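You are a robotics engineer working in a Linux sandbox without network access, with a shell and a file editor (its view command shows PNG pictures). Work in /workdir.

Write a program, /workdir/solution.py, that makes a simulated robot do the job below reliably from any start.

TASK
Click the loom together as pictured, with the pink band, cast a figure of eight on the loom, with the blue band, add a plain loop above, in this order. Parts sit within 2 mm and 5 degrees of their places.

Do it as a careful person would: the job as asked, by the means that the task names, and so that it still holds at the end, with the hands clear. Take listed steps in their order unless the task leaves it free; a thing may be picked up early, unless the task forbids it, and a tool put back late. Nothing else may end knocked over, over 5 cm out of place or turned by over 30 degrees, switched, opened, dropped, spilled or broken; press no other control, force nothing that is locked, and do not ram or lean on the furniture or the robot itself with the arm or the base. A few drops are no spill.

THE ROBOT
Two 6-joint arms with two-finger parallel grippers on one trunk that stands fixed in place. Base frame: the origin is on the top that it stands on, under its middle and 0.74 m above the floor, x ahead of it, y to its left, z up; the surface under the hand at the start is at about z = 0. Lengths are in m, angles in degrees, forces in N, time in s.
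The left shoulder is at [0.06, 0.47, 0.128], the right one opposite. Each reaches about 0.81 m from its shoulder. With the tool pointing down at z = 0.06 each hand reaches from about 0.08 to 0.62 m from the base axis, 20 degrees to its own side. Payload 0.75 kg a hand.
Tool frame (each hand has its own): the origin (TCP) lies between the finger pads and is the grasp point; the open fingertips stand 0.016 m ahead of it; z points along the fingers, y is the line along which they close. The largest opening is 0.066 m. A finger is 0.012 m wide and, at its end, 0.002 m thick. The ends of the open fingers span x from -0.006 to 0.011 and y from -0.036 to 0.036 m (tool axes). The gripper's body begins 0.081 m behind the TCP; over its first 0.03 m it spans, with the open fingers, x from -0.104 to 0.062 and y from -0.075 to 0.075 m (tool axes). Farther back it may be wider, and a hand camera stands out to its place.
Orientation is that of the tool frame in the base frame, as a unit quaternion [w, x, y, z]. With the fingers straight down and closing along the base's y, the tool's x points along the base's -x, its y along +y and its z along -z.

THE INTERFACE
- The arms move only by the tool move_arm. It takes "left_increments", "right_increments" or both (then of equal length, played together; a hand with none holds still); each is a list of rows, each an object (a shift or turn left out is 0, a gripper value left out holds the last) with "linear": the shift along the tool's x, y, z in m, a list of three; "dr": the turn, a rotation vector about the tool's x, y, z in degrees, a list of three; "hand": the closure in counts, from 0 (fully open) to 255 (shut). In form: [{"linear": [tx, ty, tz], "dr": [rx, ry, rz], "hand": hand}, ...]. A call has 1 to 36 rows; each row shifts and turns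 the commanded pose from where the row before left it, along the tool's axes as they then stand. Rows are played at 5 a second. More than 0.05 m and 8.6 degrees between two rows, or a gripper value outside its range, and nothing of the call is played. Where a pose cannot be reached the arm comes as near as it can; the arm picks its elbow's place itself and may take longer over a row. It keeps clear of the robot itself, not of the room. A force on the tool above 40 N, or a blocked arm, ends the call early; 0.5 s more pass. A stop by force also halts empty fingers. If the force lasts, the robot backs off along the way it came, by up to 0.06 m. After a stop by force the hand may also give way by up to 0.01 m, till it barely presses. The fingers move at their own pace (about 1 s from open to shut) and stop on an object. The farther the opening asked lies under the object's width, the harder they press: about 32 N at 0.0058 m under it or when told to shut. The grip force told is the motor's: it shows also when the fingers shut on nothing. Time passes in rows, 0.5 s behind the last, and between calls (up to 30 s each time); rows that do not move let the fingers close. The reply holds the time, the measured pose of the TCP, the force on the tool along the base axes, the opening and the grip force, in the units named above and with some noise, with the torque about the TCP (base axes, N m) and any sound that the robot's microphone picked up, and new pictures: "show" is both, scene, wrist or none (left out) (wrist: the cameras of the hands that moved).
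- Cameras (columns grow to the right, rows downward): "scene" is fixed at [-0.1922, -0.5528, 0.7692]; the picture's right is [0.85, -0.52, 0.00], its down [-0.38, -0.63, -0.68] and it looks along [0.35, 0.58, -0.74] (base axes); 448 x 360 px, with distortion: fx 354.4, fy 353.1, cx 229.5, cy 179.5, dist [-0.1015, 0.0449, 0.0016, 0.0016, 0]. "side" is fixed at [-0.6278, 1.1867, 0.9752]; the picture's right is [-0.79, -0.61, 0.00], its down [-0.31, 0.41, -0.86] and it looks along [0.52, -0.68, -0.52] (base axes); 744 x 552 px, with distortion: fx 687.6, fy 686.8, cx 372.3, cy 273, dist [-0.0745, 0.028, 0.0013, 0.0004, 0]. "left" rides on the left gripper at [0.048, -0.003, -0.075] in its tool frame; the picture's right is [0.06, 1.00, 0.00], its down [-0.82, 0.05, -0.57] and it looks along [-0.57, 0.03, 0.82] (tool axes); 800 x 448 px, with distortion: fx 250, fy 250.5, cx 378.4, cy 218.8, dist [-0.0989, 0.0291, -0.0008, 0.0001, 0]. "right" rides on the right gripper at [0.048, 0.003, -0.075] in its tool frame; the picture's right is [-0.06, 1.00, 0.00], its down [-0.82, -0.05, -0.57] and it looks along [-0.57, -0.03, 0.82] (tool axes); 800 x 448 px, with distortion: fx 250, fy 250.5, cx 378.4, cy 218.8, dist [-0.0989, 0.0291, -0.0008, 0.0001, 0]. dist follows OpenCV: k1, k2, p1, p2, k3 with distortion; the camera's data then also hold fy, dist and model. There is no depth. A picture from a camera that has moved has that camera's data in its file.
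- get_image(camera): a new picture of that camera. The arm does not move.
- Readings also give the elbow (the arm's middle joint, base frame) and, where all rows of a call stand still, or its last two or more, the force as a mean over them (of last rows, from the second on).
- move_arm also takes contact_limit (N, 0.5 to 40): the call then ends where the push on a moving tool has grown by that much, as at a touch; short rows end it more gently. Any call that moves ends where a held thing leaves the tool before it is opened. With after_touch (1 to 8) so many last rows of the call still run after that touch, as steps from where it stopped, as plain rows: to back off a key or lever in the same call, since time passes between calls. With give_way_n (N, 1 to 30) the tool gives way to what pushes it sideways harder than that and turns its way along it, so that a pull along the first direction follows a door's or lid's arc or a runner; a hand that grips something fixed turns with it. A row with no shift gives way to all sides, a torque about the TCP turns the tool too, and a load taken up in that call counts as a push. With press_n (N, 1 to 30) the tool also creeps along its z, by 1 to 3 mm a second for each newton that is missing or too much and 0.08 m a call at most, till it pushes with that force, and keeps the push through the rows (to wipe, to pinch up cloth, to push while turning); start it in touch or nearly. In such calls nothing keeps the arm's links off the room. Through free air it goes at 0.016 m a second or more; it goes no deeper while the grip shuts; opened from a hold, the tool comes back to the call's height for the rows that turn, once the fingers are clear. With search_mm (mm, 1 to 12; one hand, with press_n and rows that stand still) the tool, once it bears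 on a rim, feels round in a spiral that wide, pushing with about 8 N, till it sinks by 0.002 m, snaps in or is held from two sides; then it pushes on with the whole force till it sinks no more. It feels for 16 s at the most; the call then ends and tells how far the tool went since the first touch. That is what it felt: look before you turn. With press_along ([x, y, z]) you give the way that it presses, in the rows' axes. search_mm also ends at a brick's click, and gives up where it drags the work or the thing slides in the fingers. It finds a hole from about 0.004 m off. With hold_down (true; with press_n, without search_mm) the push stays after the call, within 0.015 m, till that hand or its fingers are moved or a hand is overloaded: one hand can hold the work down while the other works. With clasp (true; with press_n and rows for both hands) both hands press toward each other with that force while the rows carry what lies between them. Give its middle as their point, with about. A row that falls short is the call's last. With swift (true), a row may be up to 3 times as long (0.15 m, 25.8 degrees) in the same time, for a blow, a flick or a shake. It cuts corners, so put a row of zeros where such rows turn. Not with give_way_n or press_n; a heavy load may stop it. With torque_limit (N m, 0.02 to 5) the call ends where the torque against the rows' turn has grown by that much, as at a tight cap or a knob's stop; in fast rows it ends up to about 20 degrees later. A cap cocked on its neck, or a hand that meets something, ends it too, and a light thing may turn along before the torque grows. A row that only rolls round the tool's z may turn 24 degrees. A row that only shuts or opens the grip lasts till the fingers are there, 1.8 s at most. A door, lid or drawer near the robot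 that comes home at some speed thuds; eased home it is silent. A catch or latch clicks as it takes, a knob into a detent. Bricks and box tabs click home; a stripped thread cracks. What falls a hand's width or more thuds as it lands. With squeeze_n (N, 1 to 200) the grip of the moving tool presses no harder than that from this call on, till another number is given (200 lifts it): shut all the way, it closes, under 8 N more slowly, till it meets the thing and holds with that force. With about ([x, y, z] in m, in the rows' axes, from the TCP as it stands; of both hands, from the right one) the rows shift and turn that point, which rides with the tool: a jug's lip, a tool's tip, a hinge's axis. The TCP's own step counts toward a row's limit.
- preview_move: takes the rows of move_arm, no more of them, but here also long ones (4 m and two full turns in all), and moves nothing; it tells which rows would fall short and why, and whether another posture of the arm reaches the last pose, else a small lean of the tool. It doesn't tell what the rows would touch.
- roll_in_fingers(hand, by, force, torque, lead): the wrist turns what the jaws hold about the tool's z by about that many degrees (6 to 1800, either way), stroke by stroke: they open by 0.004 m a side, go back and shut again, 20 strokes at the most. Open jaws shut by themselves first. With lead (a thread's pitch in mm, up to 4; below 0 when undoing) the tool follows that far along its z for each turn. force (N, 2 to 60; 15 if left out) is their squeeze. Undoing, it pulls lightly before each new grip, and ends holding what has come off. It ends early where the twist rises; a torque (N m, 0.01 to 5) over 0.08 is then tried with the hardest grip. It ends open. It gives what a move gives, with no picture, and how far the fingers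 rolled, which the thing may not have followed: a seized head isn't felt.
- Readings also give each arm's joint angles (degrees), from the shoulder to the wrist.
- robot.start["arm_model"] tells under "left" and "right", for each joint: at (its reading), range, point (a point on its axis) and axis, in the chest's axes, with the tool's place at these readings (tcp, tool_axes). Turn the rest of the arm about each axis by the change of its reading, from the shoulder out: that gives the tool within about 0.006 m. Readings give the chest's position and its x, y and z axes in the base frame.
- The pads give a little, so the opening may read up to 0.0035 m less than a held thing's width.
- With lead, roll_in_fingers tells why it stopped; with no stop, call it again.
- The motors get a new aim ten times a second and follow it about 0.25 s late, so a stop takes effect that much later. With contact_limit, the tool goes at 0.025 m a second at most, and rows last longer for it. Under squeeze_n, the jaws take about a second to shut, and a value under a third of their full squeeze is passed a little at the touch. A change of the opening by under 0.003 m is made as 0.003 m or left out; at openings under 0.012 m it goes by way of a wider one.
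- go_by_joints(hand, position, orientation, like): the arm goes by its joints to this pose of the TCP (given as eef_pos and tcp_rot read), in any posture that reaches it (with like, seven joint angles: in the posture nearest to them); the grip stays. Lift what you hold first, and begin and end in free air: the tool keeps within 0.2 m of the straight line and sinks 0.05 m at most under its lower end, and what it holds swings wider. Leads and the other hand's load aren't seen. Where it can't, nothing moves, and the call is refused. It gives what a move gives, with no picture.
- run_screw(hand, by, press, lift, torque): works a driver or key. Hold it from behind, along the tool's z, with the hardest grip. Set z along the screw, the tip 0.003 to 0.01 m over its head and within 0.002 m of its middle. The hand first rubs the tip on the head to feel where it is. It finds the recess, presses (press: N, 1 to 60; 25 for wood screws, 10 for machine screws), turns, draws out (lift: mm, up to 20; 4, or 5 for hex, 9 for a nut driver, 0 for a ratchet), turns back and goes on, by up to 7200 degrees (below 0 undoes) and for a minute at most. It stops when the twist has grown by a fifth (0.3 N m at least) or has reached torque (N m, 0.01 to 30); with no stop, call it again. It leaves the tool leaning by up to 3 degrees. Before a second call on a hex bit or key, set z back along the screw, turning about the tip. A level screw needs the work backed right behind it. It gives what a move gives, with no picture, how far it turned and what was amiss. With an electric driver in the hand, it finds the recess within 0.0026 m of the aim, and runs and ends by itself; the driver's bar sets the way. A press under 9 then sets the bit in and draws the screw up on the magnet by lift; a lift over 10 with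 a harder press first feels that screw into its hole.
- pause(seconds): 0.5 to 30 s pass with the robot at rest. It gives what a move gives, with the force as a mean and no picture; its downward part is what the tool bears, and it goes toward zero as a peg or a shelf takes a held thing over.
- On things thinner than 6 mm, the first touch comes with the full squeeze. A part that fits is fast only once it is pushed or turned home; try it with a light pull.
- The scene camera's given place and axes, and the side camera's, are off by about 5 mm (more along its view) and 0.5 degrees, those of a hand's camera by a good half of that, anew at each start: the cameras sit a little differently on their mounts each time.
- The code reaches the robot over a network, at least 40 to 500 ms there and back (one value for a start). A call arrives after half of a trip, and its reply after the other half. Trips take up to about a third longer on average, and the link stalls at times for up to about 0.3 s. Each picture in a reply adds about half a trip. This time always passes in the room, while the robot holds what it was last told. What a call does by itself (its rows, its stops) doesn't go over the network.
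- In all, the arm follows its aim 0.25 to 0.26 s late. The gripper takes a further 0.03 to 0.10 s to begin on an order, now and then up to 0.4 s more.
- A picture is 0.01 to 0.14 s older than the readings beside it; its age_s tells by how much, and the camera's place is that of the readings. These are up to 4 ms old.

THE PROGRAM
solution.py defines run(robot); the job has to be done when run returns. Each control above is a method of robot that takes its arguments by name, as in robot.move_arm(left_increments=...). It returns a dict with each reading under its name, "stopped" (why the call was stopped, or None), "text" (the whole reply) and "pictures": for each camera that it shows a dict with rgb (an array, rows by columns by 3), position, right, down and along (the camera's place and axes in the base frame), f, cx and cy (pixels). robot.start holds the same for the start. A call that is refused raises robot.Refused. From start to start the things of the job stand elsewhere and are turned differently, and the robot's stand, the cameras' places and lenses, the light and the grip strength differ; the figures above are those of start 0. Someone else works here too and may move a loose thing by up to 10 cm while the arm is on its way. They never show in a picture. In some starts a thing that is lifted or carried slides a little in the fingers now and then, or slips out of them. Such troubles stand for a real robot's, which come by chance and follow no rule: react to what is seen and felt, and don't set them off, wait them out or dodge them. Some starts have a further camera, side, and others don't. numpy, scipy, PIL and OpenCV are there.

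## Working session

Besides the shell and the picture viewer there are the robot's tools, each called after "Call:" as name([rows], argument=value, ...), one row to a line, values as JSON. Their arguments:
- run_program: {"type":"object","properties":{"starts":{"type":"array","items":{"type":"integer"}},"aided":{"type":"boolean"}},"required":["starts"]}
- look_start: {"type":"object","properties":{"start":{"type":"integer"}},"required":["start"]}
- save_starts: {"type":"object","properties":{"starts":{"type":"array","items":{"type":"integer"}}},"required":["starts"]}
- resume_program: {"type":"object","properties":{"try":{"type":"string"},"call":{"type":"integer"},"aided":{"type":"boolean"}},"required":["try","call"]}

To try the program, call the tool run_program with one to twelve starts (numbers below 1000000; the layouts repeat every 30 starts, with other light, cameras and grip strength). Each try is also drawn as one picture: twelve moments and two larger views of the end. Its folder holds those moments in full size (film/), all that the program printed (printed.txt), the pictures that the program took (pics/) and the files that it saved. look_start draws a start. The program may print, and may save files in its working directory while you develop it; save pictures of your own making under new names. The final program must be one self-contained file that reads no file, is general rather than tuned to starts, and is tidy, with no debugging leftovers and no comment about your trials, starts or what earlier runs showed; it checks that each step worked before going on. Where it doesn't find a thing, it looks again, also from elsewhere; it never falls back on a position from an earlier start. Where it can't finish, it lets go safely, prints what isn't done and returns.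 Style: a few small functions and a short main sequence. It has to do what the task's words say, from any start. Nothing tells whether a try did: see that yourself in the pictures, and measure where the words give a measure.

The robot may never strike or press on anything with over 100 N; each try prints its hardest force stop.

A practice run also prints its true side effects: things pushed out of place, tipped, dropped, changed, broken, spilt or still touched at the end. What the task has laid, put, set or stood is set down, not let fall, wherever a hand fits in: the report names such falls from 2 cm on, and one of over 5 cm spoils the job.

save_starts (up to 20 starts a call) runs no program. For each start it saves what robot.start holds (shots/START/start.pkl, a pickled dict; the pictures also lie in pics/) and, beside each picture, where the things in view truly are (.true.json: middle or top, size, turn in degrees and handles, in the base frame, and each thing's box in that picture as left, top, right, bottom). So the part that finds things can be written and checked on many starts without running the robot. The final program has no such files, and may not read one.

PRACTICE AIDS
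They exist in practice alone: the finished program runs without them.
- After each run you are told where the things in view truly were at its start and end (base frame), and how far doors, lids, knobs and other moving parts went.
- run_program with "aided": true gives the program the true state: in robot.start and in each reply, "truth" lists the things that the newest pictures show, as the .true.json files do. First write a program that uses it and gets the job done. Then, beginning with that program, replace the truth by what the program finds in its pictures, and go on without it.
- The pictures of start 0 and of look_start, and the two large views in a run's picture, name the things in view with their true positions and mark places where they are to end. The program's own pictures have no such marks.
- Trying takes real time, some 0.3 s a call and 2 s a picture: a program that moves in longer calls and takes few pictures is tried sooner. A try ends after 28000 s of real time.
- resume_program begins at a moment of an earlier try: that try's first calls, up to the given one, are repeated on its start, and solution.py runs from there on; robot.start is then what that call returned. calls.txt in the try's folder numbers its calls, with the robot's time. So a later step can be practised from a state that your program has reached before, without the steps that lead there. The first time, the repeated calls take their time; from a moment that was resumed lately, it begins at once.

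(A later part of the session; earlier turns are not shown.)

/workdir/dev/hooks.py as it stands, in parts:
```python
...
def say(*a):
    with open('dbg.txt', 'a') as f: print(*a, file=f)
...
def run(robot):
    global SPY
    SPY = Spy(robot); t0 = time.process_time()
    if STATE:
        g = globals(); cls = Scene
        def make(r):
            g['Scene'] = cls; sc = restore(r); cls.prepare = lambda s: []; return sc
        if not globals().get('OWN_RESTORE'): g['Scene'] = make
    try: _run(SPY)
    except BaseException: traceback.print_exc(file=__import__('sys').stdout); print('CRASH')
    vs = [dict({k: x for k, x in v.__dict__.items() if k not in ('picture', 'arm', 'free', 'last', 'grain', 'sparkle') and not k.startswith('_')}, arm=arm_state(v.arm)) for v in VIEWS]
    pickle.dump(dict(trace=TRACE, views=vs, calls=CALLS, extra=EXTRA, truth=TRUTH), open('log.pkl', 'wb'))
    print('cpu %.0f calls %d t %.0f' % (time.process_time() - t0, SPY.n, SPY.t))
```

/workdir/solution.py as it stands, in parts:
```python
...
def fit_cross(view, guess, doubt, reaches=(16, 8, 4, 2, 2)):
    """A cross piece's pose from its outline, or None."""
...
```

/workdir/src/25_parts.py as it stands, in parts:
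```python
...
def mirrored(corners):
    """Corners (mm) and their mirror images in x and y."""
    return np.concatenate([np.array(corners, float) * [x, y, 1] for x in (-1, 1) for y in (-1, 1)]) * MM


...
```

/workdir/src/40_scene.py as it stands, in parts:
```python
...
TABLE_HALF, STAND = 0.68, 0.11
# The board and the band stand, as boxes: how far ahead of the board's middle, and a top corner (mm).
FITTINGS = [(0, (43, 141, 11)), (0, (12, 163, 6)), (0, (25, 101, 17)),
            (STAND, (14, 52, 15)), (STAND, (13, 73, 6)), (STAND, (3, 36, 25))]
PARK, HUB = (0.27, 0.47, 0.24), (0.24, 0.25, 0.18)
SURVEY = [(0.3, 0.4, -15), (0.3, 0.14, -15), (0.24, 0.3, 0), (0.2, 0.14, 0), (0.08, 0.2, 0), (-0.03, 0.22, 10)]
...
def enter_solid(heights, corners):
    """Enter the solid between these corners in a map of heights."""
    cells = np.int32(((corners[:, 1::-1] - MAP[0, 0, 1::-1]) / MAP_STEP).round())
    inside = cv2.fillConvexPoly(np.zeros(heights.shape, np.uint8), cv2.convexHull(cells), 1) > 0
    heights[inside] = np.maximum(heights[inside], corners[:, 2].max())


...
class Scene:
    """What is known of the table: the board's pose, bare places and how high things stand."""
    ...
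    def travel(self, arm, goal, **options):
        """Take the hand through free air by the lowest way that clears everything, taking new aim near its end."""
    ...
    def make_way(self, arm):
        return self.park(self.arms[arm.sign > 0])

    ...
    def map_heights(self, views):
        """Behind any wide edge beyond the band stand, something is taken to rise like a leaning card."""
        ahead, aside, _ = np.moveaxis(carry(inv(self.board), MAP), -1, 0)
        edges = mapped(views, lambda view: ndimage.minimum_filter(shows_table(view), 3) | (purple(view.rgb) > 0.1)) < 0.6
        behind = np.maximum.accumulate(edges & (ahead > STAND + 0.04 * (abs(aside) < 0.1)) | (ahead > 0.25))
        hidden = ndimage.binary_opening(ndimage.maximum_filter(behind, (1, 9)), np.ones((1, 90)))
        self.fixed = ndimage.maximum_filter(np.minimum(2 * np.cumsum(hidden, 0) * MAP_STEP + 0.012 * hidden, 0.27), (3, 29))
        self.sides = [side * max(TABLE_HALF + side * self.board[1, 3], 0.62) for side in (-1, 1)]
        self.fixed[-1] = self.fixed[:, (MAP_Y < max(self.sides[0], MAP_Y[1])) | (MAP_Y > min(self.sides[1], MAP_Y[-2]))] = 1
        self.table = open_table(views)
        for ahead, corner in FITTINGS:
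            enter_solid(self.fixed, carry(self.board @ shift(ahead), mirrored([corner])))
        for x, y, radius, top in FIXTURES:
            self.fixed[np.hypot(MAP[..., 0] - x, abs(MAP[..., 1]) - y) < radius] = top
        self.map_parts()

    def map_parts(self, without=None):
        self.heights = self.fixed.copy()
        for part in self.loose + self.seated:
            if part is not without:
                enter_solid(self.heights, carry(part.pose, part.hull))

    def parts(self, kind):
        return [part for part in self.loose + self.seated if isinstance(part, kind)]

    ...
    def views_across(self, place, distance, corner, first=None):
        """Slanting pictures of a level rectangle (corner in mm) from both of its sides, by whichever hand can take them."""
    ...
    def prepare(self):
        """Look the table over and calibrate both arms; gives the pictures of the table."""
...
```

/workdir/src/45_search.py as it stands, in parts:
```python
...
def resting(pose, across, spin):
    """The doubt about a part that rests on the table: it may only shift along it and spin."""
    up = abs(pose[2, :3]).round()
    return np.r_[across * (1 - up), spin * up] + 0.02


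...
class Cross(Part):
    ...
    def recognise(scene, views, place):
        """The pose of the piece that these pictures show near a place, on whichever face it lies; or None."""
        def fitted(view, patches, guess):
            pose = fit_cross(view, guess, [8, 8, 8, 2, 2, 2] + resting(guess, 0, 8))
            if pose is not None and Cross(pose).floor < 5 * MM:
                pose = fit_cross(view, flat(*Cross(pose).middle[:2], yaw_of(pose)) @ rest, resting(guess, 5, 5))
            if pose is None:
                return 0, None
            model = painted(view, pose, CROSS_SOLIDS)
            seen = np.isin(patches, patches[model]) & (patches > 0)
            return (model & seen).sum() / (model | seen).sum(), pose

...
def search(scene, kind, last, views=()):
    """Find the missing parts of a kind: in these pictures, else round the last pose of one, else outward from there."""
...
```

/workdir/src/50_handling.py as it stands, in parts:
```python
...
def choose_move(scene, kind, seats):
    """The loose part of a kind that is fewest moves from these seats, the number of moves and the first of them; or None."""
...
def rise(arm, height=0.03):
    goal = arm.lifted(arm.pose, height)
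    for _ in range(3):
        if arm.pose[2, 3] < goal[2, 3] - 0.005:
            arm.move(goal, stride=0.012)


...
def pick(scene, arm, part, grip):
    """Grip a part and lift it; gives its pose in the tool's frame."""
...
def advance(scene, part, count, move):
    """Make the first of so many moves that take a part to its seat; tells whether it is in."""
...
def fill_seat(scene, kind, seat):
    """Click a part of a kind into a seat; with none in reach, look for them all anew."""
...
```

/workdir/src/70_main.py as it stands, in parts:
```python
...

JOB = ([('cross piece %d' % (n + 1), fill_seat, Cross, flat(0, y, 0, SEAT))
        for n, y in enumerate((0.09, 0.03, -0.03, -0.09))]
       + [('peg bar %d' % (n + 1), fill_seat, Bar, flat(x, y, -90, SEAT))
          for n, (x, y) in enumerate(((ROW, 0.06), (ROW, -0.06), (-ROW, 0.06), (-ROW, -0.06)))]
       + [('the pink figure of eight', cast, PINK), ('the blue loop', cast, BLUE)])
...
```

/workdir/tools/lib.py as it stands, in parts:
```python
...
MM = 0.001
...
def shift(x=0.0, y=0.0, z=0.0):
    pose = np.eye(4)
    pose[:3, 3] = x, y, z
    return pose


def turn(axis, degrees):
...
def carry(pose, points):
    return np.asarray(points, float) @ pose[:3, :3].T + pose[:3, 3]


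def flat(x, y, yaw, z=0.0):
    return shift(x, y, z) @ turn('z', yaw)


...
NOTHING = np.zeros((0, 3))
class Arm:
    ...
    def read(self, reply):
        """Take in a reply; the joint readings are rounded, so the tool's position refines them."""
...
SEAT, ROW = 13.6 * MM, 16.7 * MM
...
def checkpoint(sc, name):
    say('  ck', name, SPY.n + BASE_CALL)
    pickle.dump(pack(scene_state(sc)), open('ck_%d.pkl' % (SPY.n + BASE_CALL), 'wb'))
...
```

```bash
cd /workdir; cat tools/build.py; head -30 dev/m18.py; sed -n '/TROUBLE 1116/,+12p' runs/041_start17/dbg.txt | cut -c1-160
```

```text
import sys,glob,re,base64,zlib
# build.py final | build.py dev [mainfile] [checkpoint.pkl]
mode=sys.argv[1]
parts=sorted(glob.glob('/workdir/src/*.py'))
main=sys.argv[2] if len(sys.argv)>2 and sys.argv[2]!='-' else None
s=''.join(open(p).read() for p in parts)
if mode=='final':
    s=''.join(l for l in s.splitlines(True) if '#DBG' not in l)
    s=re.sub(r'\n{4,}','\n\n\n',s).rstrip()+'\n'
else:
    if main: s+='\n'+open(main).read()
    s+=open('/workdir/dev/hooks.py').read()
    if len(sys.argv)>3:
        s+="\nSTATE=%r\nBASE_CALL=%d\n"%(base64.b64encode(zlib.compress(open(sys.argv[3],'rb').read())).decode(),int(re.findall(r'ck_(\d+)',sys.argv[3])[0]))
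    else: s+="\nSTATE=None\nBASE_CALL=0\n"
compile(s,'solution.py','exec')
open('/workdir/solution.py' if mode!='lib' else '/workdir/tools/lib.py','w').write(s)
def length(view, band):
    t = [t for t in SPY.truth if t['name'] == band.name]
    if not t: return None
    c = np.array(t[0]['corners']) * 1e3; c = c[np.argsort(-c[:, 1])]
    return 'L%.0f:%.1f/%.1f' % (c[0, 1] - c[-1, 1], c[:2, 2].mean(), c[2:, 2].mean())
def release(self, band, roll):
    self.arm.grip(0.004); self.arm.load = NOTHING
    print(band.name, 'open', length(self.watcher.look(), band))
    for x, y, r in TRY:
        self.steer([(x, y, -band.depth, roll + r)], 2.0)
        print(x, y, r, length(self.watcher.look(), band), VIEWS[-1].name)
    self.steer([(40, 0, 20, roll)], 3.0)
    print('up', length(self.watcher.look(), band))
Casting.release = release
TRY = [(31, 0, 0), (31, 6, 0), (31, 12, 0), (31, -6, 0), (31, -12, 0), (33, 0, 0), (33, 0, 0.2), (33, 0, -0.2), (40, 0, 0)]
def run(robot):
    scene = Scene(robot)
    scene.casting = c = Casting(scene, scene.arms[1], ROW, turn('y', 45), 15, -180); EXTRA['A'] = c.pegs
    for before in (0,):
        stops = c.way_on(PINK, 0, 1); c.steer(stops[1:], 1.2)
        if c.lower(PINK, 1): c.release(PINK, 1)
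    cast(scene, BLUE)
TROUBLE 1116 the right arm was stopped (stopped in row 4 (right hand): the held thing left the tool; the commanded pose is now the measured one) 0.0 [139.63 -49
right joints allow a turn about the tool's z of: [90.0, -250.0]
chest position: [0.0, 0.0, 0.1279]
chest axes: [[1.0, 0.0, 0.0], [0.0, 1.0, 0.0], [0.0, 0.0, 1.0]]
stopped in row 4 (right hand): the held thing left the tool; the commanded pose is now the measured one
  ck trouble 1116
 search [array([ 0.14, -0.05])]
  recognise ['r105', 'r106'] 0.1826 []
  hint [ 218.55 -256.97] -141 None
  recognise ['r107', 'r108'] 0.0038 [0.89 0.77 0.77 0.6 ]
  hint [136.24 -64.37] 178 (array([136.3 , -52.12,  19.38]), -179, array([ 0.01, -0.01,  1.  ]))
  recognise ['r109', 'r110'] 1 []
  hint [136.23 -36.73] 179 None
```

```bash
cd /workdir; python - <<'E'
p='src/40_scene.py'; s=open(p).read()
old=s[s.index("# The board and the band stand, as boxes"):s.index("PARK, HUB")]
s=s.replace(old,'''SEATS = (0.09, 0.03, -0.03, -0.09)
# The board, its seats and the band stand, as boxes: the place from the board's middle, and a top corner (mm).
FITTINGS = ([(0, 0, (43, 141, 10)), (0, 0, (12, 163, 6))] + [(0, y, (25, 10, 17)) for y in SEATS]
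            + [(STAND, 0, corner) for corner in ((14, 52, 15), (13, 73, 6), (3, 36, 25))])
''')
s=s.replace('''        for ahead, corner in FITTINGS:
            enter_solid(self.fixed, carry(self.board @ shift(ahead), mirrored([corner])))''','''        for x, y, corner in FITTINGS:
            enter_solid(self.fixed, carry(self.board @ shift(x, y), mirrored([corner])))''')
open(p,'w').write(s)
p='src/70_main.py'; s=open(p).read()
s=s.replace('''flat(0, y, 0, SEAT))
        for n, y in enumerate((0.09, 0.03, -0.03, -0.09))]''','''flat(0, y, 0, SEAT)) for n, y in enumerate(SEATS)]''')
open(p,'w').write(s)
E
cat > dev/m19.py <<'E'
def drop(scene, kind, seat, rng):
    seats = [scene.board @ seat @ turn('z', yaw) for yaw in kind.ways]
    for _ in range(5):
        part, count, move = choose_move(scene, kind, seats)
        if count == 1: break
        advance(scene, part, count, move)
    arm, grip, goal = move
    scene.map_parts(); scene.make_way(arm); scene.map_parts(without=part)
    held = pick(scene, arm, part, grip)
    at = shift(*rng.uniform(-1, 1, 2) * 0.014, rng.uniform(0.025, 0.05)) @ goal @ turn('z', rng.uniform(-25, 25)) @ turn('x', rng.uniform(-12, 12))
    scene.travel(arm, at @ inv(held))
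    arm.grip(0.03); arm.load = NOTHING; rise(arm)
    scene.loose.remove(part); scene.map_parts()
    far = scene.views_across(flat(*at[:2, 3], 0), 0.25, (60, 60))
    tb = [t for n, tt in TRUTH for t in tt if t['name'] == 'loom board'][0]
    F = scene.board @ inv(flat(*tb['centre'][:2], 0))
    T = [t for n, tt in TRUTH[-12:] for t in tt if t['name'] == kind.name and n >= far[0].call]
    T = [t for t in T if all(norm(carry(F, t['centre']) - p.middle) > 0.005 for p in scene.parts(kind)) and all(norm(np.subtract(t['centre'], d['truth']['centre'])) > 0.008 for d in EXTRA['drops'])]
    t = min(T, key=lambda t: norm(carry(F, t['centre']) - at[:3, 3]))
    c = carry(F, t['centre'])
    near = scene.views_across(flat(*c[:2], t['yaw'], 0.015), 0.165, kind.hull[:, :2].max(0) / MM + 8)
    print(kind.name, (c - scene.board[:3, 3]) / MM, t['yaw'], t['tilt'], [v.name for v in far + near])
    EXTRA['drops'].append(dict(kind=kind.__name__, truth=t, F=F, far=[v.name for v in far], near=[v.name for v in near], at=at, parts=[(type(p).__name__, p.pose, p in scene.seated) for p in scene.loose + scene.seated]))
def run(robot):
    scene = Scene(robot); EXTRA['drops'] = []
    survey = scene.prepare()
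    for kind in (Cross, Bar): search(scene, kind, scene.board @ kind.rests[0], survey)
    rng = np.random.default_rng(int(abs(scene.board[0, 3]) * 1e7)); checkpoint(scene, 'start')
    for k in (0, 1): fill_seat(scene, Cross, JOB[k][3])
    second = rng.random() < 0.5
    if second: fill_seat(scene, Bar, JOB[4][3])
    drop(scene, Bar, JOB[6 if second else 4][3], rng)
    for k in (2, 3): drop(scene, Cross, JOB[k][3], rng)
E
python tools/build.py dev dev/m19.py
```

```text
(no output)
```

Call:
run_program(starts=[19,20,22,23,24,26,27,28], aided=true)

```text
start 19: the program ran to its end; ended at 189 s after 125 calls; force stops 0; side effects: none; picture: runs/049_start19/film.png
truly, at the start (base frame, m): cross piece middle [0.258, -0.261, 0.005], turned 171.0 degrees; cross piece middle [0.366, -0.104, 0.005], turned 75.0 degrees; cross piece middle [0.089, -0.312, 0.005], turned 36.0 degrees; cross piece middle [0.067, -0.078, 0.005], turned -24.0 degrees; peg bar middle [0.317, -0.017, 0.004], turned 92.0 degrees; peg bar middle [0.369, 0.119, 0.004], turned -70.0 degrees; peg bar middle [0.266, 0.376, 0.004], turned 28.0 degrees; peg bar middle [0.303, 0.258, 0.004], turned -80.0 degrees; loom board middle [0.235, 0.02, 0.009], turned -90.0 degrees; cast-on chart middle [0.499, -0.2, 0.089], turned -90.0 degrees; leaflet middle [0.554, 0.246, 0.133], turned -91.0 degrees; notebook middle [0.535, -0.54, 0.007], turned -82.0 degrees
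truly, at the end (base frame, m): cross piece middle [0.258, -0.261, 0.005], turned 171.0 degrees; cross piece middle [0.366, -0.104, 0.005], turned 75.0 degrees; cross piece middle [0.089, -0.312, 0.005], turned 36.0 degrees; cross piece middle [0.067, -0.078, 0.005], turned -24.0 degrees; peg bar middle [0.317, -0.017, 0.004], turned 92.0 degrees; peg bar middle [0.369, 0.119, 0.004], turned -70.0 degrees; peg bar middle [0.266, 0.376, 0.004], turned 28.0 degrees; peg bar middle [0.303, 0.258, 0.004], turned -80.0 degrees; pink band middle [0.345, 0.046, 0.015]; loom board middle [0.235, 0.02, 0.009], turned -90.0 degrees; blue band middle [0.345, -0.006, 0.015]; notebook middle [0.535, -0.54, 0.007], turned -82.0 degrees; leaflet middle [0.554, 0.246, 0.133], turned -91.0 degrees; cast-on chart middle [0.499, -0.2, 0.089], turned -90.0 degrees
Traceback (most recent call last):
  File "solution.py", line 1821, in run
    try: _run(SPY)
         ~~~~^^^^^
  File "solution.py", line 1749, in run
    for kind in (Cross, Bar): search(scene, kind, scene.board @ kind.rests[0], survey)
                              ~~~~~~^^^^^^^^^^^^^^^^^^^^^^^^^^^^^^^^^^^^^^^^^^^^^^^^^^
  File "solution.py", line 1166, in search
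    follow_hints(scene, kind, views or scene.views_across(flat(*spots.pop(0), 0), 0.25, (60, 60)), last, tried)
    ~~~~~~~~~~~~^^^^^^^^^^^^^^^^^^^^^^^^^^^^^^^^^^^^^^^^^^^^^^^^^^^^^^^^^^^^^^^^^^^^^^^^^^^^^^^^^^^^^^^^^^^^^^^
  File "solution.py", line 1152, in follow_hints
    pose = None if kind.clear else kind.recognise(scene, views, place)
                                   ~~~~~~~~~~~~~~^^^^^^^^^^^^^^^^^^^^^
  File "solution.py", line 1097, in recognise
    tries = [[fitted(view, patches, spot @ rest) for view, patches, spot in sights] for rest in Cross.rests]
              ~~~~~~^^^^^^^^^^^^^^^^^^^^^^^^^^^^
  File "solution.py", line 1085, in fitted
    pose = fit_cross(view, flat(*Cross(pose).middle[:2], yaw_of(pose)) @ rest, resting(guess, 5, 5))
                                                                         ^^^^
NameError: name 'rest' is not defined. Did you mean: 'press'?
CRASH
cpu 15 calls 125 t 189

start 20: the program ran to its end; ended at 191 s after 126 calls; force stops 0; side effects: none; picture: runs/049_start20/film.png
truly, at the start (base frame, m): cross piece middle [0.14, 0.011, 0.005], turned 178.0 degrees; cross piece middle [0.371, -0.086, 0.005], turned 104.0 degrees; cross piece middle [0.348, -0.255, 0.005], turned 70.0 degrees; cross piece middle [0.239, -0.158, 0.005], turned -171.0 degrees; peg bar middle [0.18, 0.328, 0.004], turned 154.0 degrees; peg bar middle [0.293, 0.239, 0.004], turned 160.0 degrees; peg bar middle [0.391, 0.16, 0.004], turned 103.0 degrees; peg bar middle [0.361, 0.383, 0.004], turned 123.0 degrees; loom board middle [0.235, 0.07, 0.009], turned -90.0 degrees; leaflet middle [0.535, 0.231, 0.133], turned -90.0 degrees; cast-on chart middle [0.499, -0.15, 0.089], turned -90.0 degrees
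truly, at the end (base frame, m): cross piece middle [0.14, 0.011, 0.005], turned 178.0 degrees; cross piece middle [0.371, -0.086, 0.005], turned 104.0 degrees; cross piece middle [0.348, -0.255, 0.005], turned 70.0 degrees; cross piece middle [0.239, -0.158, 0.005], turned -171.0 degrees; peg bar middle [0.18, 0.328, 0.004], turned 154.0 degrees; peg bar middle [0.293, 0.239, 0.004], turned 160.0 degrees; peg bar middle [0.391, 0.16, 0.004], turned 103.0 degrees; peg bar middle [0.361, 0.383, 0.004], turned 123.0 degrees; pink band middle [0.345, 0.096, 0.015]; loom board middle [0.235, 0.07, 0.009], turned -90.0 degrees; blue band middle [0.345, 0.044, 0.015]; notebook middle [0.535, -0.49, 0.007], turned -82.0 degrees; leaflet middle [0.535, 0.231, 0.133], turned -90.0 degrees; cast-on chart middle [0.499, -0.15, 0.089], turned -90.0 degrees
Traceback (most recent call last):
  File "solution.py", line 1821, in run
    try: _run(SPY)
         ~~~~^^^^^
  File "solution.py", line 1749, in run
    for kind in (Cross, Bar): search(scene, kind, scene.board @ kind.rests[0], survey)
                              ~~~~~~^^^^^^^^^^^^^^^^^^^^^^^^^^^^^^^^^^^^^^^^^^^^^^^^^^
  File "solution.py", line 1166, in search
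    follow_hints(scene, kind, views or scene.views_across(flat(*spots.pop(0), 0), 0.25, (60, 60)), last, tried)
    ~~~~~~~~~~~~^^^^^^^^^^^^^^^^^^^^^^^^^^^^^^^^^^^^^^^^^^^^^^^^^^^^^^^^^^^^^^^^^^^^^^^^^^^^^^^^^^^^^^^^^^^^^^^
  File "solution.py", line 1152, in follow_hints
    pose = None if kind.clear else kind.recognise(scene, views, place)
                                   ~~~~~~~~~~~~~~^^^^^^^^^^^^^^^^^^^^^
  File "solution.py", line 1097, in recognise
    tries = [[fitted(view, patches, spot @ rest) for view, patches, spot in sights] for rest in Cross.rests]
              ~~~~~~^^^^^^^^^^^^^^^^^^^^^^^^^^^^
  File "solution.py", line 1085, in fitted
    pose = fit_cross(view, flat(*Cross(pose).middle[:2], yaw_of(pose)) @ rest, resting(guess, 5, 5))
                                                                         ^^^^
NameError: name 'rest' is not defined. Did you mean: 'press'?
CRASH
cpu 17 calls 126 t 191

start 22: the program ran to its end; ended at 185 s after 125 calls; force stops 0; side effects: none; picture: runs/049_start22/film.png
truly, at the start (base frame, m): cross piece middle [0.387, -0.202, 0.005], turned 165.0 degrees; cross piece middle [0.102, -0.051, 0.005], turned -68.0 degrees; cross piece middle [0.235, -0.447, 0.005], turned -30.0 degrees; cross piece middle [0.041, -0.257, 0.005], turned 128.0 degrees; peg bar middle [0.308, 0.244, 0.004], turned -179.0 degrees; peg bar middle [0.341, 0.196, 0.004], turned -9.0 degrees; peg bar middle [0.033, 0.134, 0.004], turned -102.0 degrees; peg bar middle [0.363, 0.099, 0.004], turned 163.0 degrees; loom board middle [0.235, -0.03, 0.009], turned -90.0 degrees; leaflet middle [0.559, 0.179, 0.133], turned -89.0 degrees; cast-on chart middle [0.499, -0.25, 0.089], turned -90.0 degrees
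truly, at the end (base frame, m): cross piece middle [0.387, -0.202, 0.005], turned 165.0 degrees; cross piece middle [0.102, -0.051, 0.005], turned -68.0 degrees; cross piece middle [0.235, -0.447, 0.005], turned -30.0 degrees; cross piece middle [0.041, -0.257, 0.005], turned 128.0 degrees; peg bar middle [0.308, 0.244, 0.004], turned -179.0 degrees; peg bar middle [0.341, 0.196, 0.004], turned -9.0 degrees; peg bar middle [0.033, 0.134, 0.004], turned -102.0 degrees; peg bar middle [0.363, 0.099, 0.004], turned 163.0 degrees; pink band middle [0.345, -0.004, 0.015]; loom board middle [0.235, -0.03, 0.009], turned -90.0 degrees; blue band middle [0.345, -0.056, 0.015]; cast-on chart middle [0.499, -0.25, 0.089], turned -90.0 degrees; notebook middle [0.535, -0.59, 0.007], turned -82.0 degrees; leaflet middle [0.559, 0.179, 0.133], turned -89.0 degrees
Traceback (most recent call last):
  File "solution.py", line 1821, in run
    try: _run(SPY)
         ~~~~^^^^^
  File "solution.py", line 1749, in run
    for kind in (Cross, Bar): search(scene, kind, scene.board @ kind.rests[0], survey)
                              ~~~~~~^^^^^^^^^^^^^^^^^^^^^^^^^^^^^^^^^^^^^^^^^^^^^^^^^^
  File "solution.py", line 1166, in search
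    follow_hints(scene, kind, views or scene.views_across(flat(*spots.pop(0), 0), 0.25, (60, 60)), last, tried)
    ~~~~~~~~~~~~^^^^^^^^^^^^^^^^^^^^^^^^^^^^^^^^^^^^^^^^^^^^^^^^^^^^^^^^^^^^^^^^^^^^^^^^^^^^^^^^^^^^^^^^^^^^^^^
  File "solution.py", line 1152, in follow_hints
    pose = None if kind.clear else kind.recognise(scene, views, place)
                                   ~~~~~~~~~~~~~~^^^^^^^^^^^^^^^^^^^^^
  File "solution.py", line 1097, in recognise
    tries = [[fitted(view, patches, spot @ rest) for view, patches, spot in sights] for rest in Cross.rests]
              ~~~~~~^^^^^^^^^^^^^^^^^^^^^^^^^^^^
  File "solution.py", line 1085, in fitted
    pose = fit_cross(view, flat(*Cross(pose).middle[:2], yaw_of(pose)) @ rest, resting(guess, 5, 5))
                                                                         ^^^^
NameError: name 'rest' is not defined. Did you mean: 'press'?
CRASH
cpu 15 calls 125 t 185

start 23: the program ran to its end; ended at 220 s after 125 calls; force stops 0; side effects: none; picture: runs/049_start23/film.png
truly, at the start (base frame, m): cross piece middle [0.124, -0.173, 0.005], turned -159.0 degrees; cross piece middle [0.14, -0.284, 0.005], turned -166.0 degrees; cross piece middle [0.304, -0.118, 0.005], turned -142.0 degrees; cross piece middle [0.304, -0.286, 0.005], turned 97.0 degrees; peg bar middle [0.129, -0.078, 0.004], turned -108.0 degrees; peg bar middle [0.035, 0.099, 0.004], turned -17.0 degrees; peg bar middle [0.339, 0.142, 0.004], turned 98.0 degrees; peg bar middle [0.256, 0.241, 0.004], turned -115.0 degrees; loom board middle [0.235, -0.08, 0.009], turned -90.0 degrees; leaflet middle [0.514, 0.197, 0.133], turned -86.0 degrees; cast-on chart middle [0.499, -0.3, 0.089], turned -90.0 degrees
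truly, at the end (base frame, m): cross piece middle [0.124, -0.173, 0.005], turned -159.0 degrees; cross piece middle [0.14, -0.284, 0.005], turned -166.0 degrees; cross piece middle [0.304, -0.118, 0.005], turned -142.0 degrees; cross piece middle [0.304, -0.286, 0.005], turned 97.0 degrees; peg bar middle [0.129, -0.078, 0.004], turned -108.0 degrees; peg bar middle [0.035, 0.099, 0.004], turned -17.0 degrees; peg bar middle [0.339, 0.142, 0.004], turned 98.0 degrees; peg bar middle [0.256, 0.241, 0.004], turned -115.0 degrees; pink band middle [0.345, -0.054, 0.015]; loom board middle [0.235, -0.08, 0.009], turned -90.0 degrees; blue band middle [0.345, -0.106, 0.015]; cast-on chart middle [0.499, -0.3, 0.089], turned -90.0 degrees; notebook middle [0.535, -0.64, 0.007], turned -82.0 degrees; leaflet middle [0.514, 0.197, 0.133], turned -86.0 degrees
Traceback (most recent call last):
  File "solution.py", line 1821, in run
    try: _run(SPY)
         ~~~~^^^^^
  File "solution.py", line 1749, in run
    for kind in (Cross, Bar): search(scene, kind, scene.board @ kind.rests[0], survey)
                              ~~~~~~^^^^^^^^^^^^^^^^^^^^^^^^^^^^^^^^^^^^^^^^^^^^^^^^^^
  File "solution.py", line 1166, in search
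    follow_hints(scene, kind, views or scene.views_across(flat(*spots.pop(0), 0), 0.25, (60, 60)), last, tried)
    ~~~~~~~~~~~~^^^^^^^^^^^^^^^^^^^^^^^^^^^^^^^^^^^^^^^^^^^^^^^^^^^^^^^^^^^^^^^^^^^^^^^^^^^^^^^^^^^^^^^^^^^^^^^
  File "solution.py", line 1152, in follow_hints
    pose = None if kind.clear else kind.recognise(scene, views, place)
                                   ~~~~~~~~~~~~~~^^^^^^^^^^^^^^^^^^^^^
  File "solution.py", line 1097, in recognise
    tries = [[fitted(view, patches, spot @ rest) for view, patches, spot in sights] for rest in Cross.rests]
              ~~~~~~^^^^^^^^^^^^^^^^^^^^^^^^^^^^
  File "solution.py", line 1085, in fitted
    pose = fit_cross(view, flat(*Cross(pose).middle[:2], yaw_of(pose)) @ rest, resting(guess, 5, 5))
                                                                         ^^^^
NameError: name 'rest' is not defined. Did you mean: 'press'?
CRASH
cpu 14 calls 125 t 220

start 24: the program ran to its end; ended at 185 s after 123 calls; force stops 0; side effects: none; picture: runs/049_start24/film.png
truly, at the start (base frame, m): cross piece middle [0.238, -0.361, 0.005], turned -135.0 degrees; cross piece middle [0.092, -0.185, 0.005], turned -36.0 degrees; cross piece middle [0.295, -0.25, 0.005], turned -145.0 degrees; cross piece middle [0.018, -0.281, 0.005], turned -127.0 degrees; peg bar middle [0.208, 0.168, 0.004], turned -88.0 degrees; peg bar middle [0.086, 0.193, 0.004], turned 143.0 degrees; peg bar middle [0.09, -0.027, 0.004], turned -103.0 degrees; peg bar middle [0.254, 0.001, 0.004], turned -101.0 degrees; pink band middle [0.295, -0.054, 0.015]; loom board middle [0.185, -0.08, 0.009], turned -90.0 degrees; blue band middle [0.295, -0.106, 0.015]; cast-on chart middle [0.449, -0.3, 0.089],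 turned -90.0 degrees; leaflet middle [0.501, 0.121, 0.133], turned -87.0 degrees; notebook middle [0.485, -0.64, 0.007], turned -82.0 degrees
truly, at the end (base frame, m): cross piece middle [0.238, -0.361, 0.005], turned -135.0 degrees; cross piece middle [0.092, -0.185, 0.005], turned -36.0 degrees; cross piece middle [0.295, -0.25, 0.005], turned -145.0 degrees; cross piece middle [0.018, -0.281, 0.005], turned -127.0 degrees; peg bar middle [0.208, 0.168, 0.004], turned -88.0 degrees; peg bar middle [0.086, 0.193, 0.004], turned 143.0 degrees; peg bar middle [0.09, -0.027, 0.004], turned -103.0 degrees; peg bar middle [0.254, 0.001, 0.004], turned -101.0 degrees; pink band middle [0.295, -0.054, 0.015]; loom board middle [0.185, -0.08, 0.009], turned -90.0 degrees; blue band middle [0.295, -0.106, 0.015]; cast-on chart middle [0.449, -0.3, 0.089], turned -90.0 degrees; notebook middle [0.485, -0.64, 0.007], turned -82.0 degrees; leaflet middle [0.501, 0.121, 0.133], turned -87.0 degrees
Traceback (most recent call last):
  File "solution.py", line 1821, in run
    try: _run(SPY)
         ~~~~^^^^^
  File "solution.py", line 1749, in run
    for kind in (Cross, Bar): search(scene, kind, scene.board @ kind.rests[0], survey)
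                              ~~~~~~^^^^^^^^^^^^^^^^^^^^^^^^^^^^^^^^^^^^^^^^^^^^^^^^^^
  File "solution.py", line 1166, in search
    follow_hints(scene, kind, views or scene.views_across(flat(*spots.pop(0), 0), 0.25, (60, 60)), last, tried)
    ~~~~~~~~~~~~^^^^^^^^^^^^^^^^^^^^^^^^^^^^^^^^^^^^^^^^^^^^^^^^^^^^^^^^^^^^^^^^^^^^^^^^^^^^^^^^^^^^^^^^^^^^^^^
  File "solution.py", line 1152, in follow_hints
    pose = None if kind.clear else kind.recognise(scene, views, place)
                                   ~~~~~~~~~~~~~~^^^^^^^^^^^^^^^^^^^^^
  File "solution.py", line 1097, in recognise
    tries = [[fitted(view, patches, spot @ rest) for view, patches, spot in sights] for rest in Cross.rests]
              ~~~~~~^^^^^^^^^^^^^^^^^^^^^^^^^^^^
  File "solution.py", line 1085, in fitted
    pose = fit_cross(view, flat(*Cross(pose).middle[:2], yaw_of(pose)) @ rest, resting(guess, 5, 5))
                                                                         ^^^^
NameError: name 'rest' is not defined. Did you mean: 'press'?
CRASH
cpu 16 calls 123 t 185

start 26: the program ran to its end; ended at 198 s after 125 calls; force stops 0; side effects: none; picture: runs/049_start26/film.png
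truly, at the start (base frame, m): cross piece middle [0.096, -0.093, 0.005], turned 163.0 degrees; cross piece middle [0.402, -0.238, 0.005], turned -135.0 degrees; cross piece middle [0.356, -0.149, 0.005], turned -62.0 degrees; cross piece middle [0.362, -0.061, 0.005], turned -28.0 degrees; peg bar middle [0.351, 0.289, 0.004], turned -140.0 degrees; peg bar middle [0.233, 0.36, 0.004], turned -24.0 degrees; peg bar middle [0.157, 0.172, 0.004], turned 9.0 degrees; peg bar middle [0.396, 0.181, 0.004], turned -143.0 degrees; loom board middle [0.285, 0.07, 0.009], turned -90.0 degrees; cast-on chart middle [0.549, -0.15, 0.089], turned -90.0 degrees; leaflet middle [0.587, 0.24, 0.133], turned -89.0 degrees
truly, at the end (base frame, m): cross piece middle [0.096, -0.093, 0.005], turned 163.0 degrees; cross piece middle [0.402, -0.238, 0.005], turned -135.0 degrees; cross piece middle [0.356, -0.149, 0.005], turned -62.0 degrees; cross piece middle [0.362, -0.061, 0.005], turned -28.0 degrees; peg bar middle [0.351, 0.289, 0.004], turned -140.0 degrees; peg bar middle [0.233, 0.36, 0.004], turned -24.0 degrees; peg bar middle [0.157, 0.172, 0.004], turned 9.0 degrees; peg bar middle [0.396, 0.181, 0.004], turned -143.0 degrees; pink band middle [0.395, 0.096, 0.015]; loom board middle [0.285, 0.07, 0.009], turned -90.0 degrees; blue band middle [0.395, 0.044, 0.015]; notebook middle [0.585, -0.49, 0.007], turned -82.0 degrees; leaflet middle [0.587, 0.24, 0.133], turned -89.0 degrees
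Traceback (most recent call last):
  File "solution.py", line 1821, in run
    try: _run(SPY)
         ~~~~^^^^^
  File "solution.py", line 1749, in run
    for kind in (Cross, Bar): search(scene, kind, scene.board @ kind.rests[0], survey)
                              ~~~~~~^^^^^^^^^^^^^^^^^^^^^^^^^^^^^^^^^^^^^^^^^^^^^^^^^^
  File "solution.py", line 1166, in search
    follow_hints(scene, kind, views or scene.views_across(flat(*spots.pop(0), 0), 0.25, (60, 60)), last, tried)
    ~~~~~~~~~~~~^^^^^^^^^^^^^^^^^^^^^^^^^^^^^^^^^^^^^^^^^^^^^^^^^^^^^^^^^^^^^^^^^^^^^^^^^^^^^^^^^^^^^^^^^^^^^^^
  File "solution.py", line 1152, in follow_hints
    pose = None if kind.clear else kind.recognise(scene, views, place)
                                   ~~~~~~~~~~~~~~^^^^^^^^^^^^^^^^^^^^^
  File "solution.py", line 1097, in recognise
    tries = [[fitted(view, patches, spot @ rest) for view, patches, spot in sights] for rest in Cross.rests]
              ~~~~~~^^^^^^^^^^^^^^^^^^^^^^^^^^^^
  File "solution.py", line 1085, in fitted
    pose = fit_cross(view, flat(*Cross(pose).middle[:2], yaw_of(pose)) @ rest, resting(guess, 5, 5))
                                                                         ^^^^
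NameError: name 'rest' is not defined. Did you mean: 'press'?
CRASH
cpu 15 calls 125 t 198

start 27: the program ran to its end; ended at 212 s after 126 calls; force stops 0; side effects: none; picture: runs/049_start27/film.png
truly, at the start (base frame, m): cross piece middle [0.253, -0.23, 0.005], turned -47.0 degrees; cross piece middle [0.256, -0.308, 0.005], turned 169.0 degrees; cross piece middle [0.38, -0.138, 0.005], turned 20.0 degrees; cross piece middle [0.399, -0.054, 0.005], turned 165.0 degrees; peg bar middle [0.106, 0.323, 0.004], turned 11.0 degrees; peg bar middle [0.158, 0.214, 0.004], turned -126.0 degrees; peg bar middle [0.343, 0.375, 0.004], turned -97.0 degrees; peg bar middle [0.35, 0.165, 0.004], turned -50.0 degrees; loom board middle [0.235, 0.02, 0.009], turned -90.0 degrees; leaflet middle [0.543, 0.223, 0.133], turned -85.0 degrees; cast-on chart middle [0.499, -0.2, 0.089], turned -90.0 degrees
truly, at the end (base frame, m): cross piece middle [0.253, -0.23, 0.005], turned -47.0 degrees; cross piece middle [0.256, -0.308, 0.005], turned 169.0 degrees; cross piece middle [0.38, -0.138, 0.005], turned 20.0 degrees; cross piece middle [0.399, -0.054, 0.005], turned 165.0 degrees; peg bar middle [0.106, 0.323, 0.004], turned 11.0 degrees; peg bar middle [0.158, 0.214, 0.004], turned -126.0 degrees; peg bar middle [0.343, 0.375, 0.004], turned -97.0 degrees; peg bar middle [0.35, 0.165, 0.004], turned -50.0 degrees; pink band middle [0.345, 0.046, 0.015]; loom board middle [0.235, 0.02, 0.009], turned -90.0 degrees; blue band middle [0.345, -0.006, 0.015]; notebook middle [0.535, -0.54, 0.007], turned -82.0 degrees; cast-on chart middle [0.499, -0.2, 0.089], turned -90.0 degrees; leaflet middle [0.543, 0.223, 0.133], turned -85.0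 degrees
Traceback (most recent call last):
  File "solution.py", line 1821, in run
    try: _run(SPY)
         ~~~~^^^^^
  File "solution.py", line 1749, in run
    for kind in (Cross, Bar): search(scene, kind, scene.board @ kind.rests[0], survey)
                              ~~~~~~^^^^^^^^^^^^^^^^^^^^^^^^^^^^^^^^^^^^^^^^^^^^^^^^^^
  File "solution.py", line 1166, in search
    follow_hints(scene, kind, views or scene.views_across(flat(*spots.pop(0), 0), 0.25, (60, 60)), last, tried)
    ~~~~~~~~~~~~^^^^^^^^^^^^^^^^^^^^^^^^^^^^^^^^^^^^^^^^^^^^^^^^^^^^^^^^^^^^^^^^^^^^^^^^^^^^^^^^^^^^^^^^^^^^^^^
  File "solution.py", line 1152, in follow_hints
    pose = None if kind.clear else kind.recognise(scene, views, place)
                                   ~~~~~~~~~~~~~~^^^^^^^^^^^^^^^^^^^^^
  File "solution.py", line 1097, in recognise
    tries = [[fitted(view, patches, spot @ rest) for view, patches, spot in sights] for rest in Cross.rests]
              ~~~~~~^^^^^^^^^^^^^^^^^^^^^^^^^^^^
  File "solution.py", line 1085, in fitted
    pose = fit_cross(view, flat(*Cross(pose).middle[:2], yaw_of(pose)) @ rest, resting(guess, 5, 5))
                                                                         ^^^^
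NameError: name 'rest' is not defined. Did you mean: 'press'?
CRASH
cpu 15 calls 126 t 212

start 28: the program ran to its end; ended at 191 s after 126 calls; force stops 0; side effects: none; picture: runs/049_start28/film.png
truly, at the start (base frame, m): cross piece middle [0.329, -0.08, 0.005], turned -102.0 degrees; cross piece middle [0.313, -0.207, 0.005], turned -66.0 degrees; cross piece middle [0.106, -0.227, 0.005], turned 75.0 degrees; cross piece middle [0.08, -0.128, 0.005], turned 20.0 degrees; peg bar middle [0.102, 0.146, 0.004], turned 78.0 degrees; peg bar middle [0.222, 0.271, 0.004], turned 47.0 degrees; peg bar middle [0.351, 0.235, 0.004], turned -128.0 degrees; peg bar middle [0.012, 0.229, 0.004], turned 99.0 degrees; loom board middle [0.235, 0.02, 0.009], turned -90.0 degrees; cast-on chart middle [0.499, -0.2, 0.089], turned -90.0 degrees; leaflet middle [0.528, 0.182, 0.133], turned -92.0 degrees
truly, at the end (base frame, m): cross piece middle [0.329, -0.08, 0.005], turned -102.0 degrees; cross piece middle [0.313, -0.207, 0.005], turned -66.0 degrees; cross piece middle [0.106, -0.227, 0.005], turned 75.0 degrees; cross piece middle [0.08, -0.128, 0.005], turned 20.0 degrees; peg bar middle [0.102, 0.146, 0.004], turned 78.0 degrees; peg bar middle [0.222, 0.271, 0.004], turned 47.0 degrees; peg bar middle [0.351, 0.235, 0.004], turned -128.0 degrees; peg bar middle [0.012, 0.229, 0.004], turned 99.0 degrees; pink band middle [0.345, 0.046, 0.015]; loom board middle [0.235, 0.02, 0.009], turned -90.0 degrees; blue band middle [0.345, -0.006, 0.015]; notebook middle [0.535, -0.54, 0.007], turned -82.0 degrees; cast-on chart middle [0.499, -0.2, 0.089], turned -90.0 degrees; leaflet middle [0.528, 0.182, 0.133], turned -92.0 degrees
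Traceback (most recent call last):
  File "solution.py", line 1821, in run
    try: _run(SPY)
         ~~~~^^^^^
  File "solution.py", line 1749, in run
    for kind in (Cross, Bar): search(scene, kind, scene.board @ kind.rests[0], survey)
                              ~~~~~~^^^^^^^^^^^^^^^^^^^^^^^^^^^^^^^^^^^^^^^^^^^^^^^^^^
  File "solution.py", line 1166, in search
    follow_hints(scene, kind, views or scene.views_across(flat(*spots.pop(0), 0), 0.25, (60, 60)), last, tried)
    ~~~~~~~~~~~~^^^^^^^^^^^^^^^^^^^^^^^^^^^^^^^^^^^^^^^^^^^^^^^^^^^^^^^^^^^^^^^^^^^^^^^^^^^^^^^^^^^^^^^^^^^^^^^
  File "solution.py", line 1152, in follow_hints
    pose = None if kind.clear else kind.recognise(scene, views, place)
                                   ~~~~~~~~~~~~~~^^^^^^^^^^^^^^^^^^^^^
  File "solution.py", line 1097, in recognise
    tries = [[fitted(view, patches, spot @ rest) for view, patches, spot in sights] for rest in Cross.rests]
              ~~~~~~^^^^^^^^^^^^^^^^^^^^^^^^^^^^
  File "solution.py", line 1085, in fitted
    pose = fit_cross(view, flat(*Cross(pose).middle[:2], yaw_of(pose)) @ rest, resting(guess, 5, 5))
                                                                         ^^^^
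NameError: name 'rest' is not defined. Did you mean: 'press'?
CRASH
cpu 15 calls 126 t 190
```

```bash
cd /workdir; python - <<'E'
p='src/45_search.py'; s=open(p).read()
s=s.replace('''        def fitted(view, patches, guess):
            pose = fit_cross(view, guess, [8, 8, 8, 2, 2, 2] + resting(guess, 0, 8))''','''        def fitted(view, patches, spot, rest):
            guess = spot @ rest
            pose = fit_cross(view, guess, [8, 8, 8, 2, 2, 2] + resting(guess, 0, 8))''')
s=s.replace("tries = [[fitted(view, patches, spot @ rest) for view, patches, spot in sights] for rest in Cross.rests]","tries = [[fitted(*sight, rest) for sight in sights] for rest in Cross.rests]")
open(p,'w').write(s)
p='dev/hooks.py'; s=open(p).read()
s=s.replace("except BaseException: traceback.print_exc(file=__import__('sys').stdout); print('CRASH')","except BaseException as e: say(traceback.format_exc()); print('CRASH', repr(e)[:150])")
open(p,'w').write(s)
p='tools/build.py'; s=open(p).read()
s=s.replace("compile(s,'solution.py','exec')\n","""import dis,builtins
code=compile(s,'solution.py','exec'); G={}; exec(code,G)
def walk(c):
    for i in dis.get_instructions(c):
        if i.opname=='LOAD_GLOBAL' and i.argval not in G and not hasattr(builtins,i.argval) and i.argval!='SPY': print('UNDEFINED',i.argval,c.co_name)
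    for k in c.co_consts:
        if hasattr(k,'co_code'): walk(k)
walk(code)
""")
open(p,'w').write(s)
E
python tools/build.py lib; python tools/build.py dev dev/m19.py
```

```text
(no output)
```

Call:
run_program(starts=[19], aided=true)

```text
start 19: the program ran to its end; ended at 803 s after 630 calls; force stops 0; side effects: none; picture: runs/050_start19/film.png
truly, at the start (base frame, m): cross piece middle [0.258, -0.261, 0.005], turned 171.0 degrees; cross piece middle [0.366, -0.104, 0.005], turned 75.0 degrees; cross piece middle [0.089, -0.312, 0.005], turned 36.0 degrees; cross piece middle [0.067, -0.078, 0.005], turned -24.0 degrees; peg bar middle [0.317, -0.017, 0.004], turned 92.0 degrees; peg bar middle [0.369, 0.119, 0.004], turned -70.0 degrees; peg bar middle [0.266, 0.376, 0.004], turned 28.0 degrees; peg bar middle [0.303, 0.258, 0.004], turned -80.0 degrees; loom board middle [0.235, 0.02, 0.009], turned -90.0 degrees; cast-on chart middle [0.499, -0.2, 0.089], turned -90.0 degrees; leaflet middle [0.554, 0.246, 0.133], turned -91.0 degrees; notebook middle [0.535, -0.54, 0.007], turned -82.0 degrees
truly, at the end (base frame, m): cross piece middle [0.235, 0.11, 0.019], turned 90.0 degrees; cross piece middle [0.235, 0.05, 0.019], turned 90.0 degrees; cross piece middle [0.244, -0.03, 0.017], turned 92.0 degrees; cross piece middle [0.257, -0.085, 0.019], turned 159.0 degrees; peg bar middle [0.317, -0.017, 0.004], turned 92.0 degrees; peg bar middle [0.272, 0.078, 0.018], turned -97.0 degrees; peg bar middle [0.266, 0.376, 0.004], turned 28.0 degrees; peg bar middle [0.303, 0.258, 0.004], turned -80.0 degrees; pink band middle [0.345, 0.046, 0.015]; loom board middle [0.235, 0.02, 0.009], turned -90.0 degrees;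 blue band middle [0.345, -0.006, 0.015]; cast-on chart middle [0.499, -0.2, 0.089], turned -90.0 degrees; leaflet middle [0.554, 0.246, 0.133], turned -91.0 degrees
peg bar [37.87 57.43 18.  ] -97.0 108 ['l27', 'l28', 'l29', 'l30']
cross piece [  8.24 -50.13  17.  ] 92.0 0 ['r25', 'r26', 'r27', 'r28']
cross piece [  20.41 -105.32   19.  ] 159.0 90 ['r32', 'r33', 'r34', 'r35']
cpu 56 calls 630 t 803
```

```bash
cd /workdir; sed -i "s/flat(\*c\[:2\], t\['yaw'\], 0.015)/flat(*c[:2], t['yaw'] - 90 * (kind is Cross), 0.015)/" dev/m19.py; python tools/build.py dev dev/m19.py
```

```text
(no output)
```

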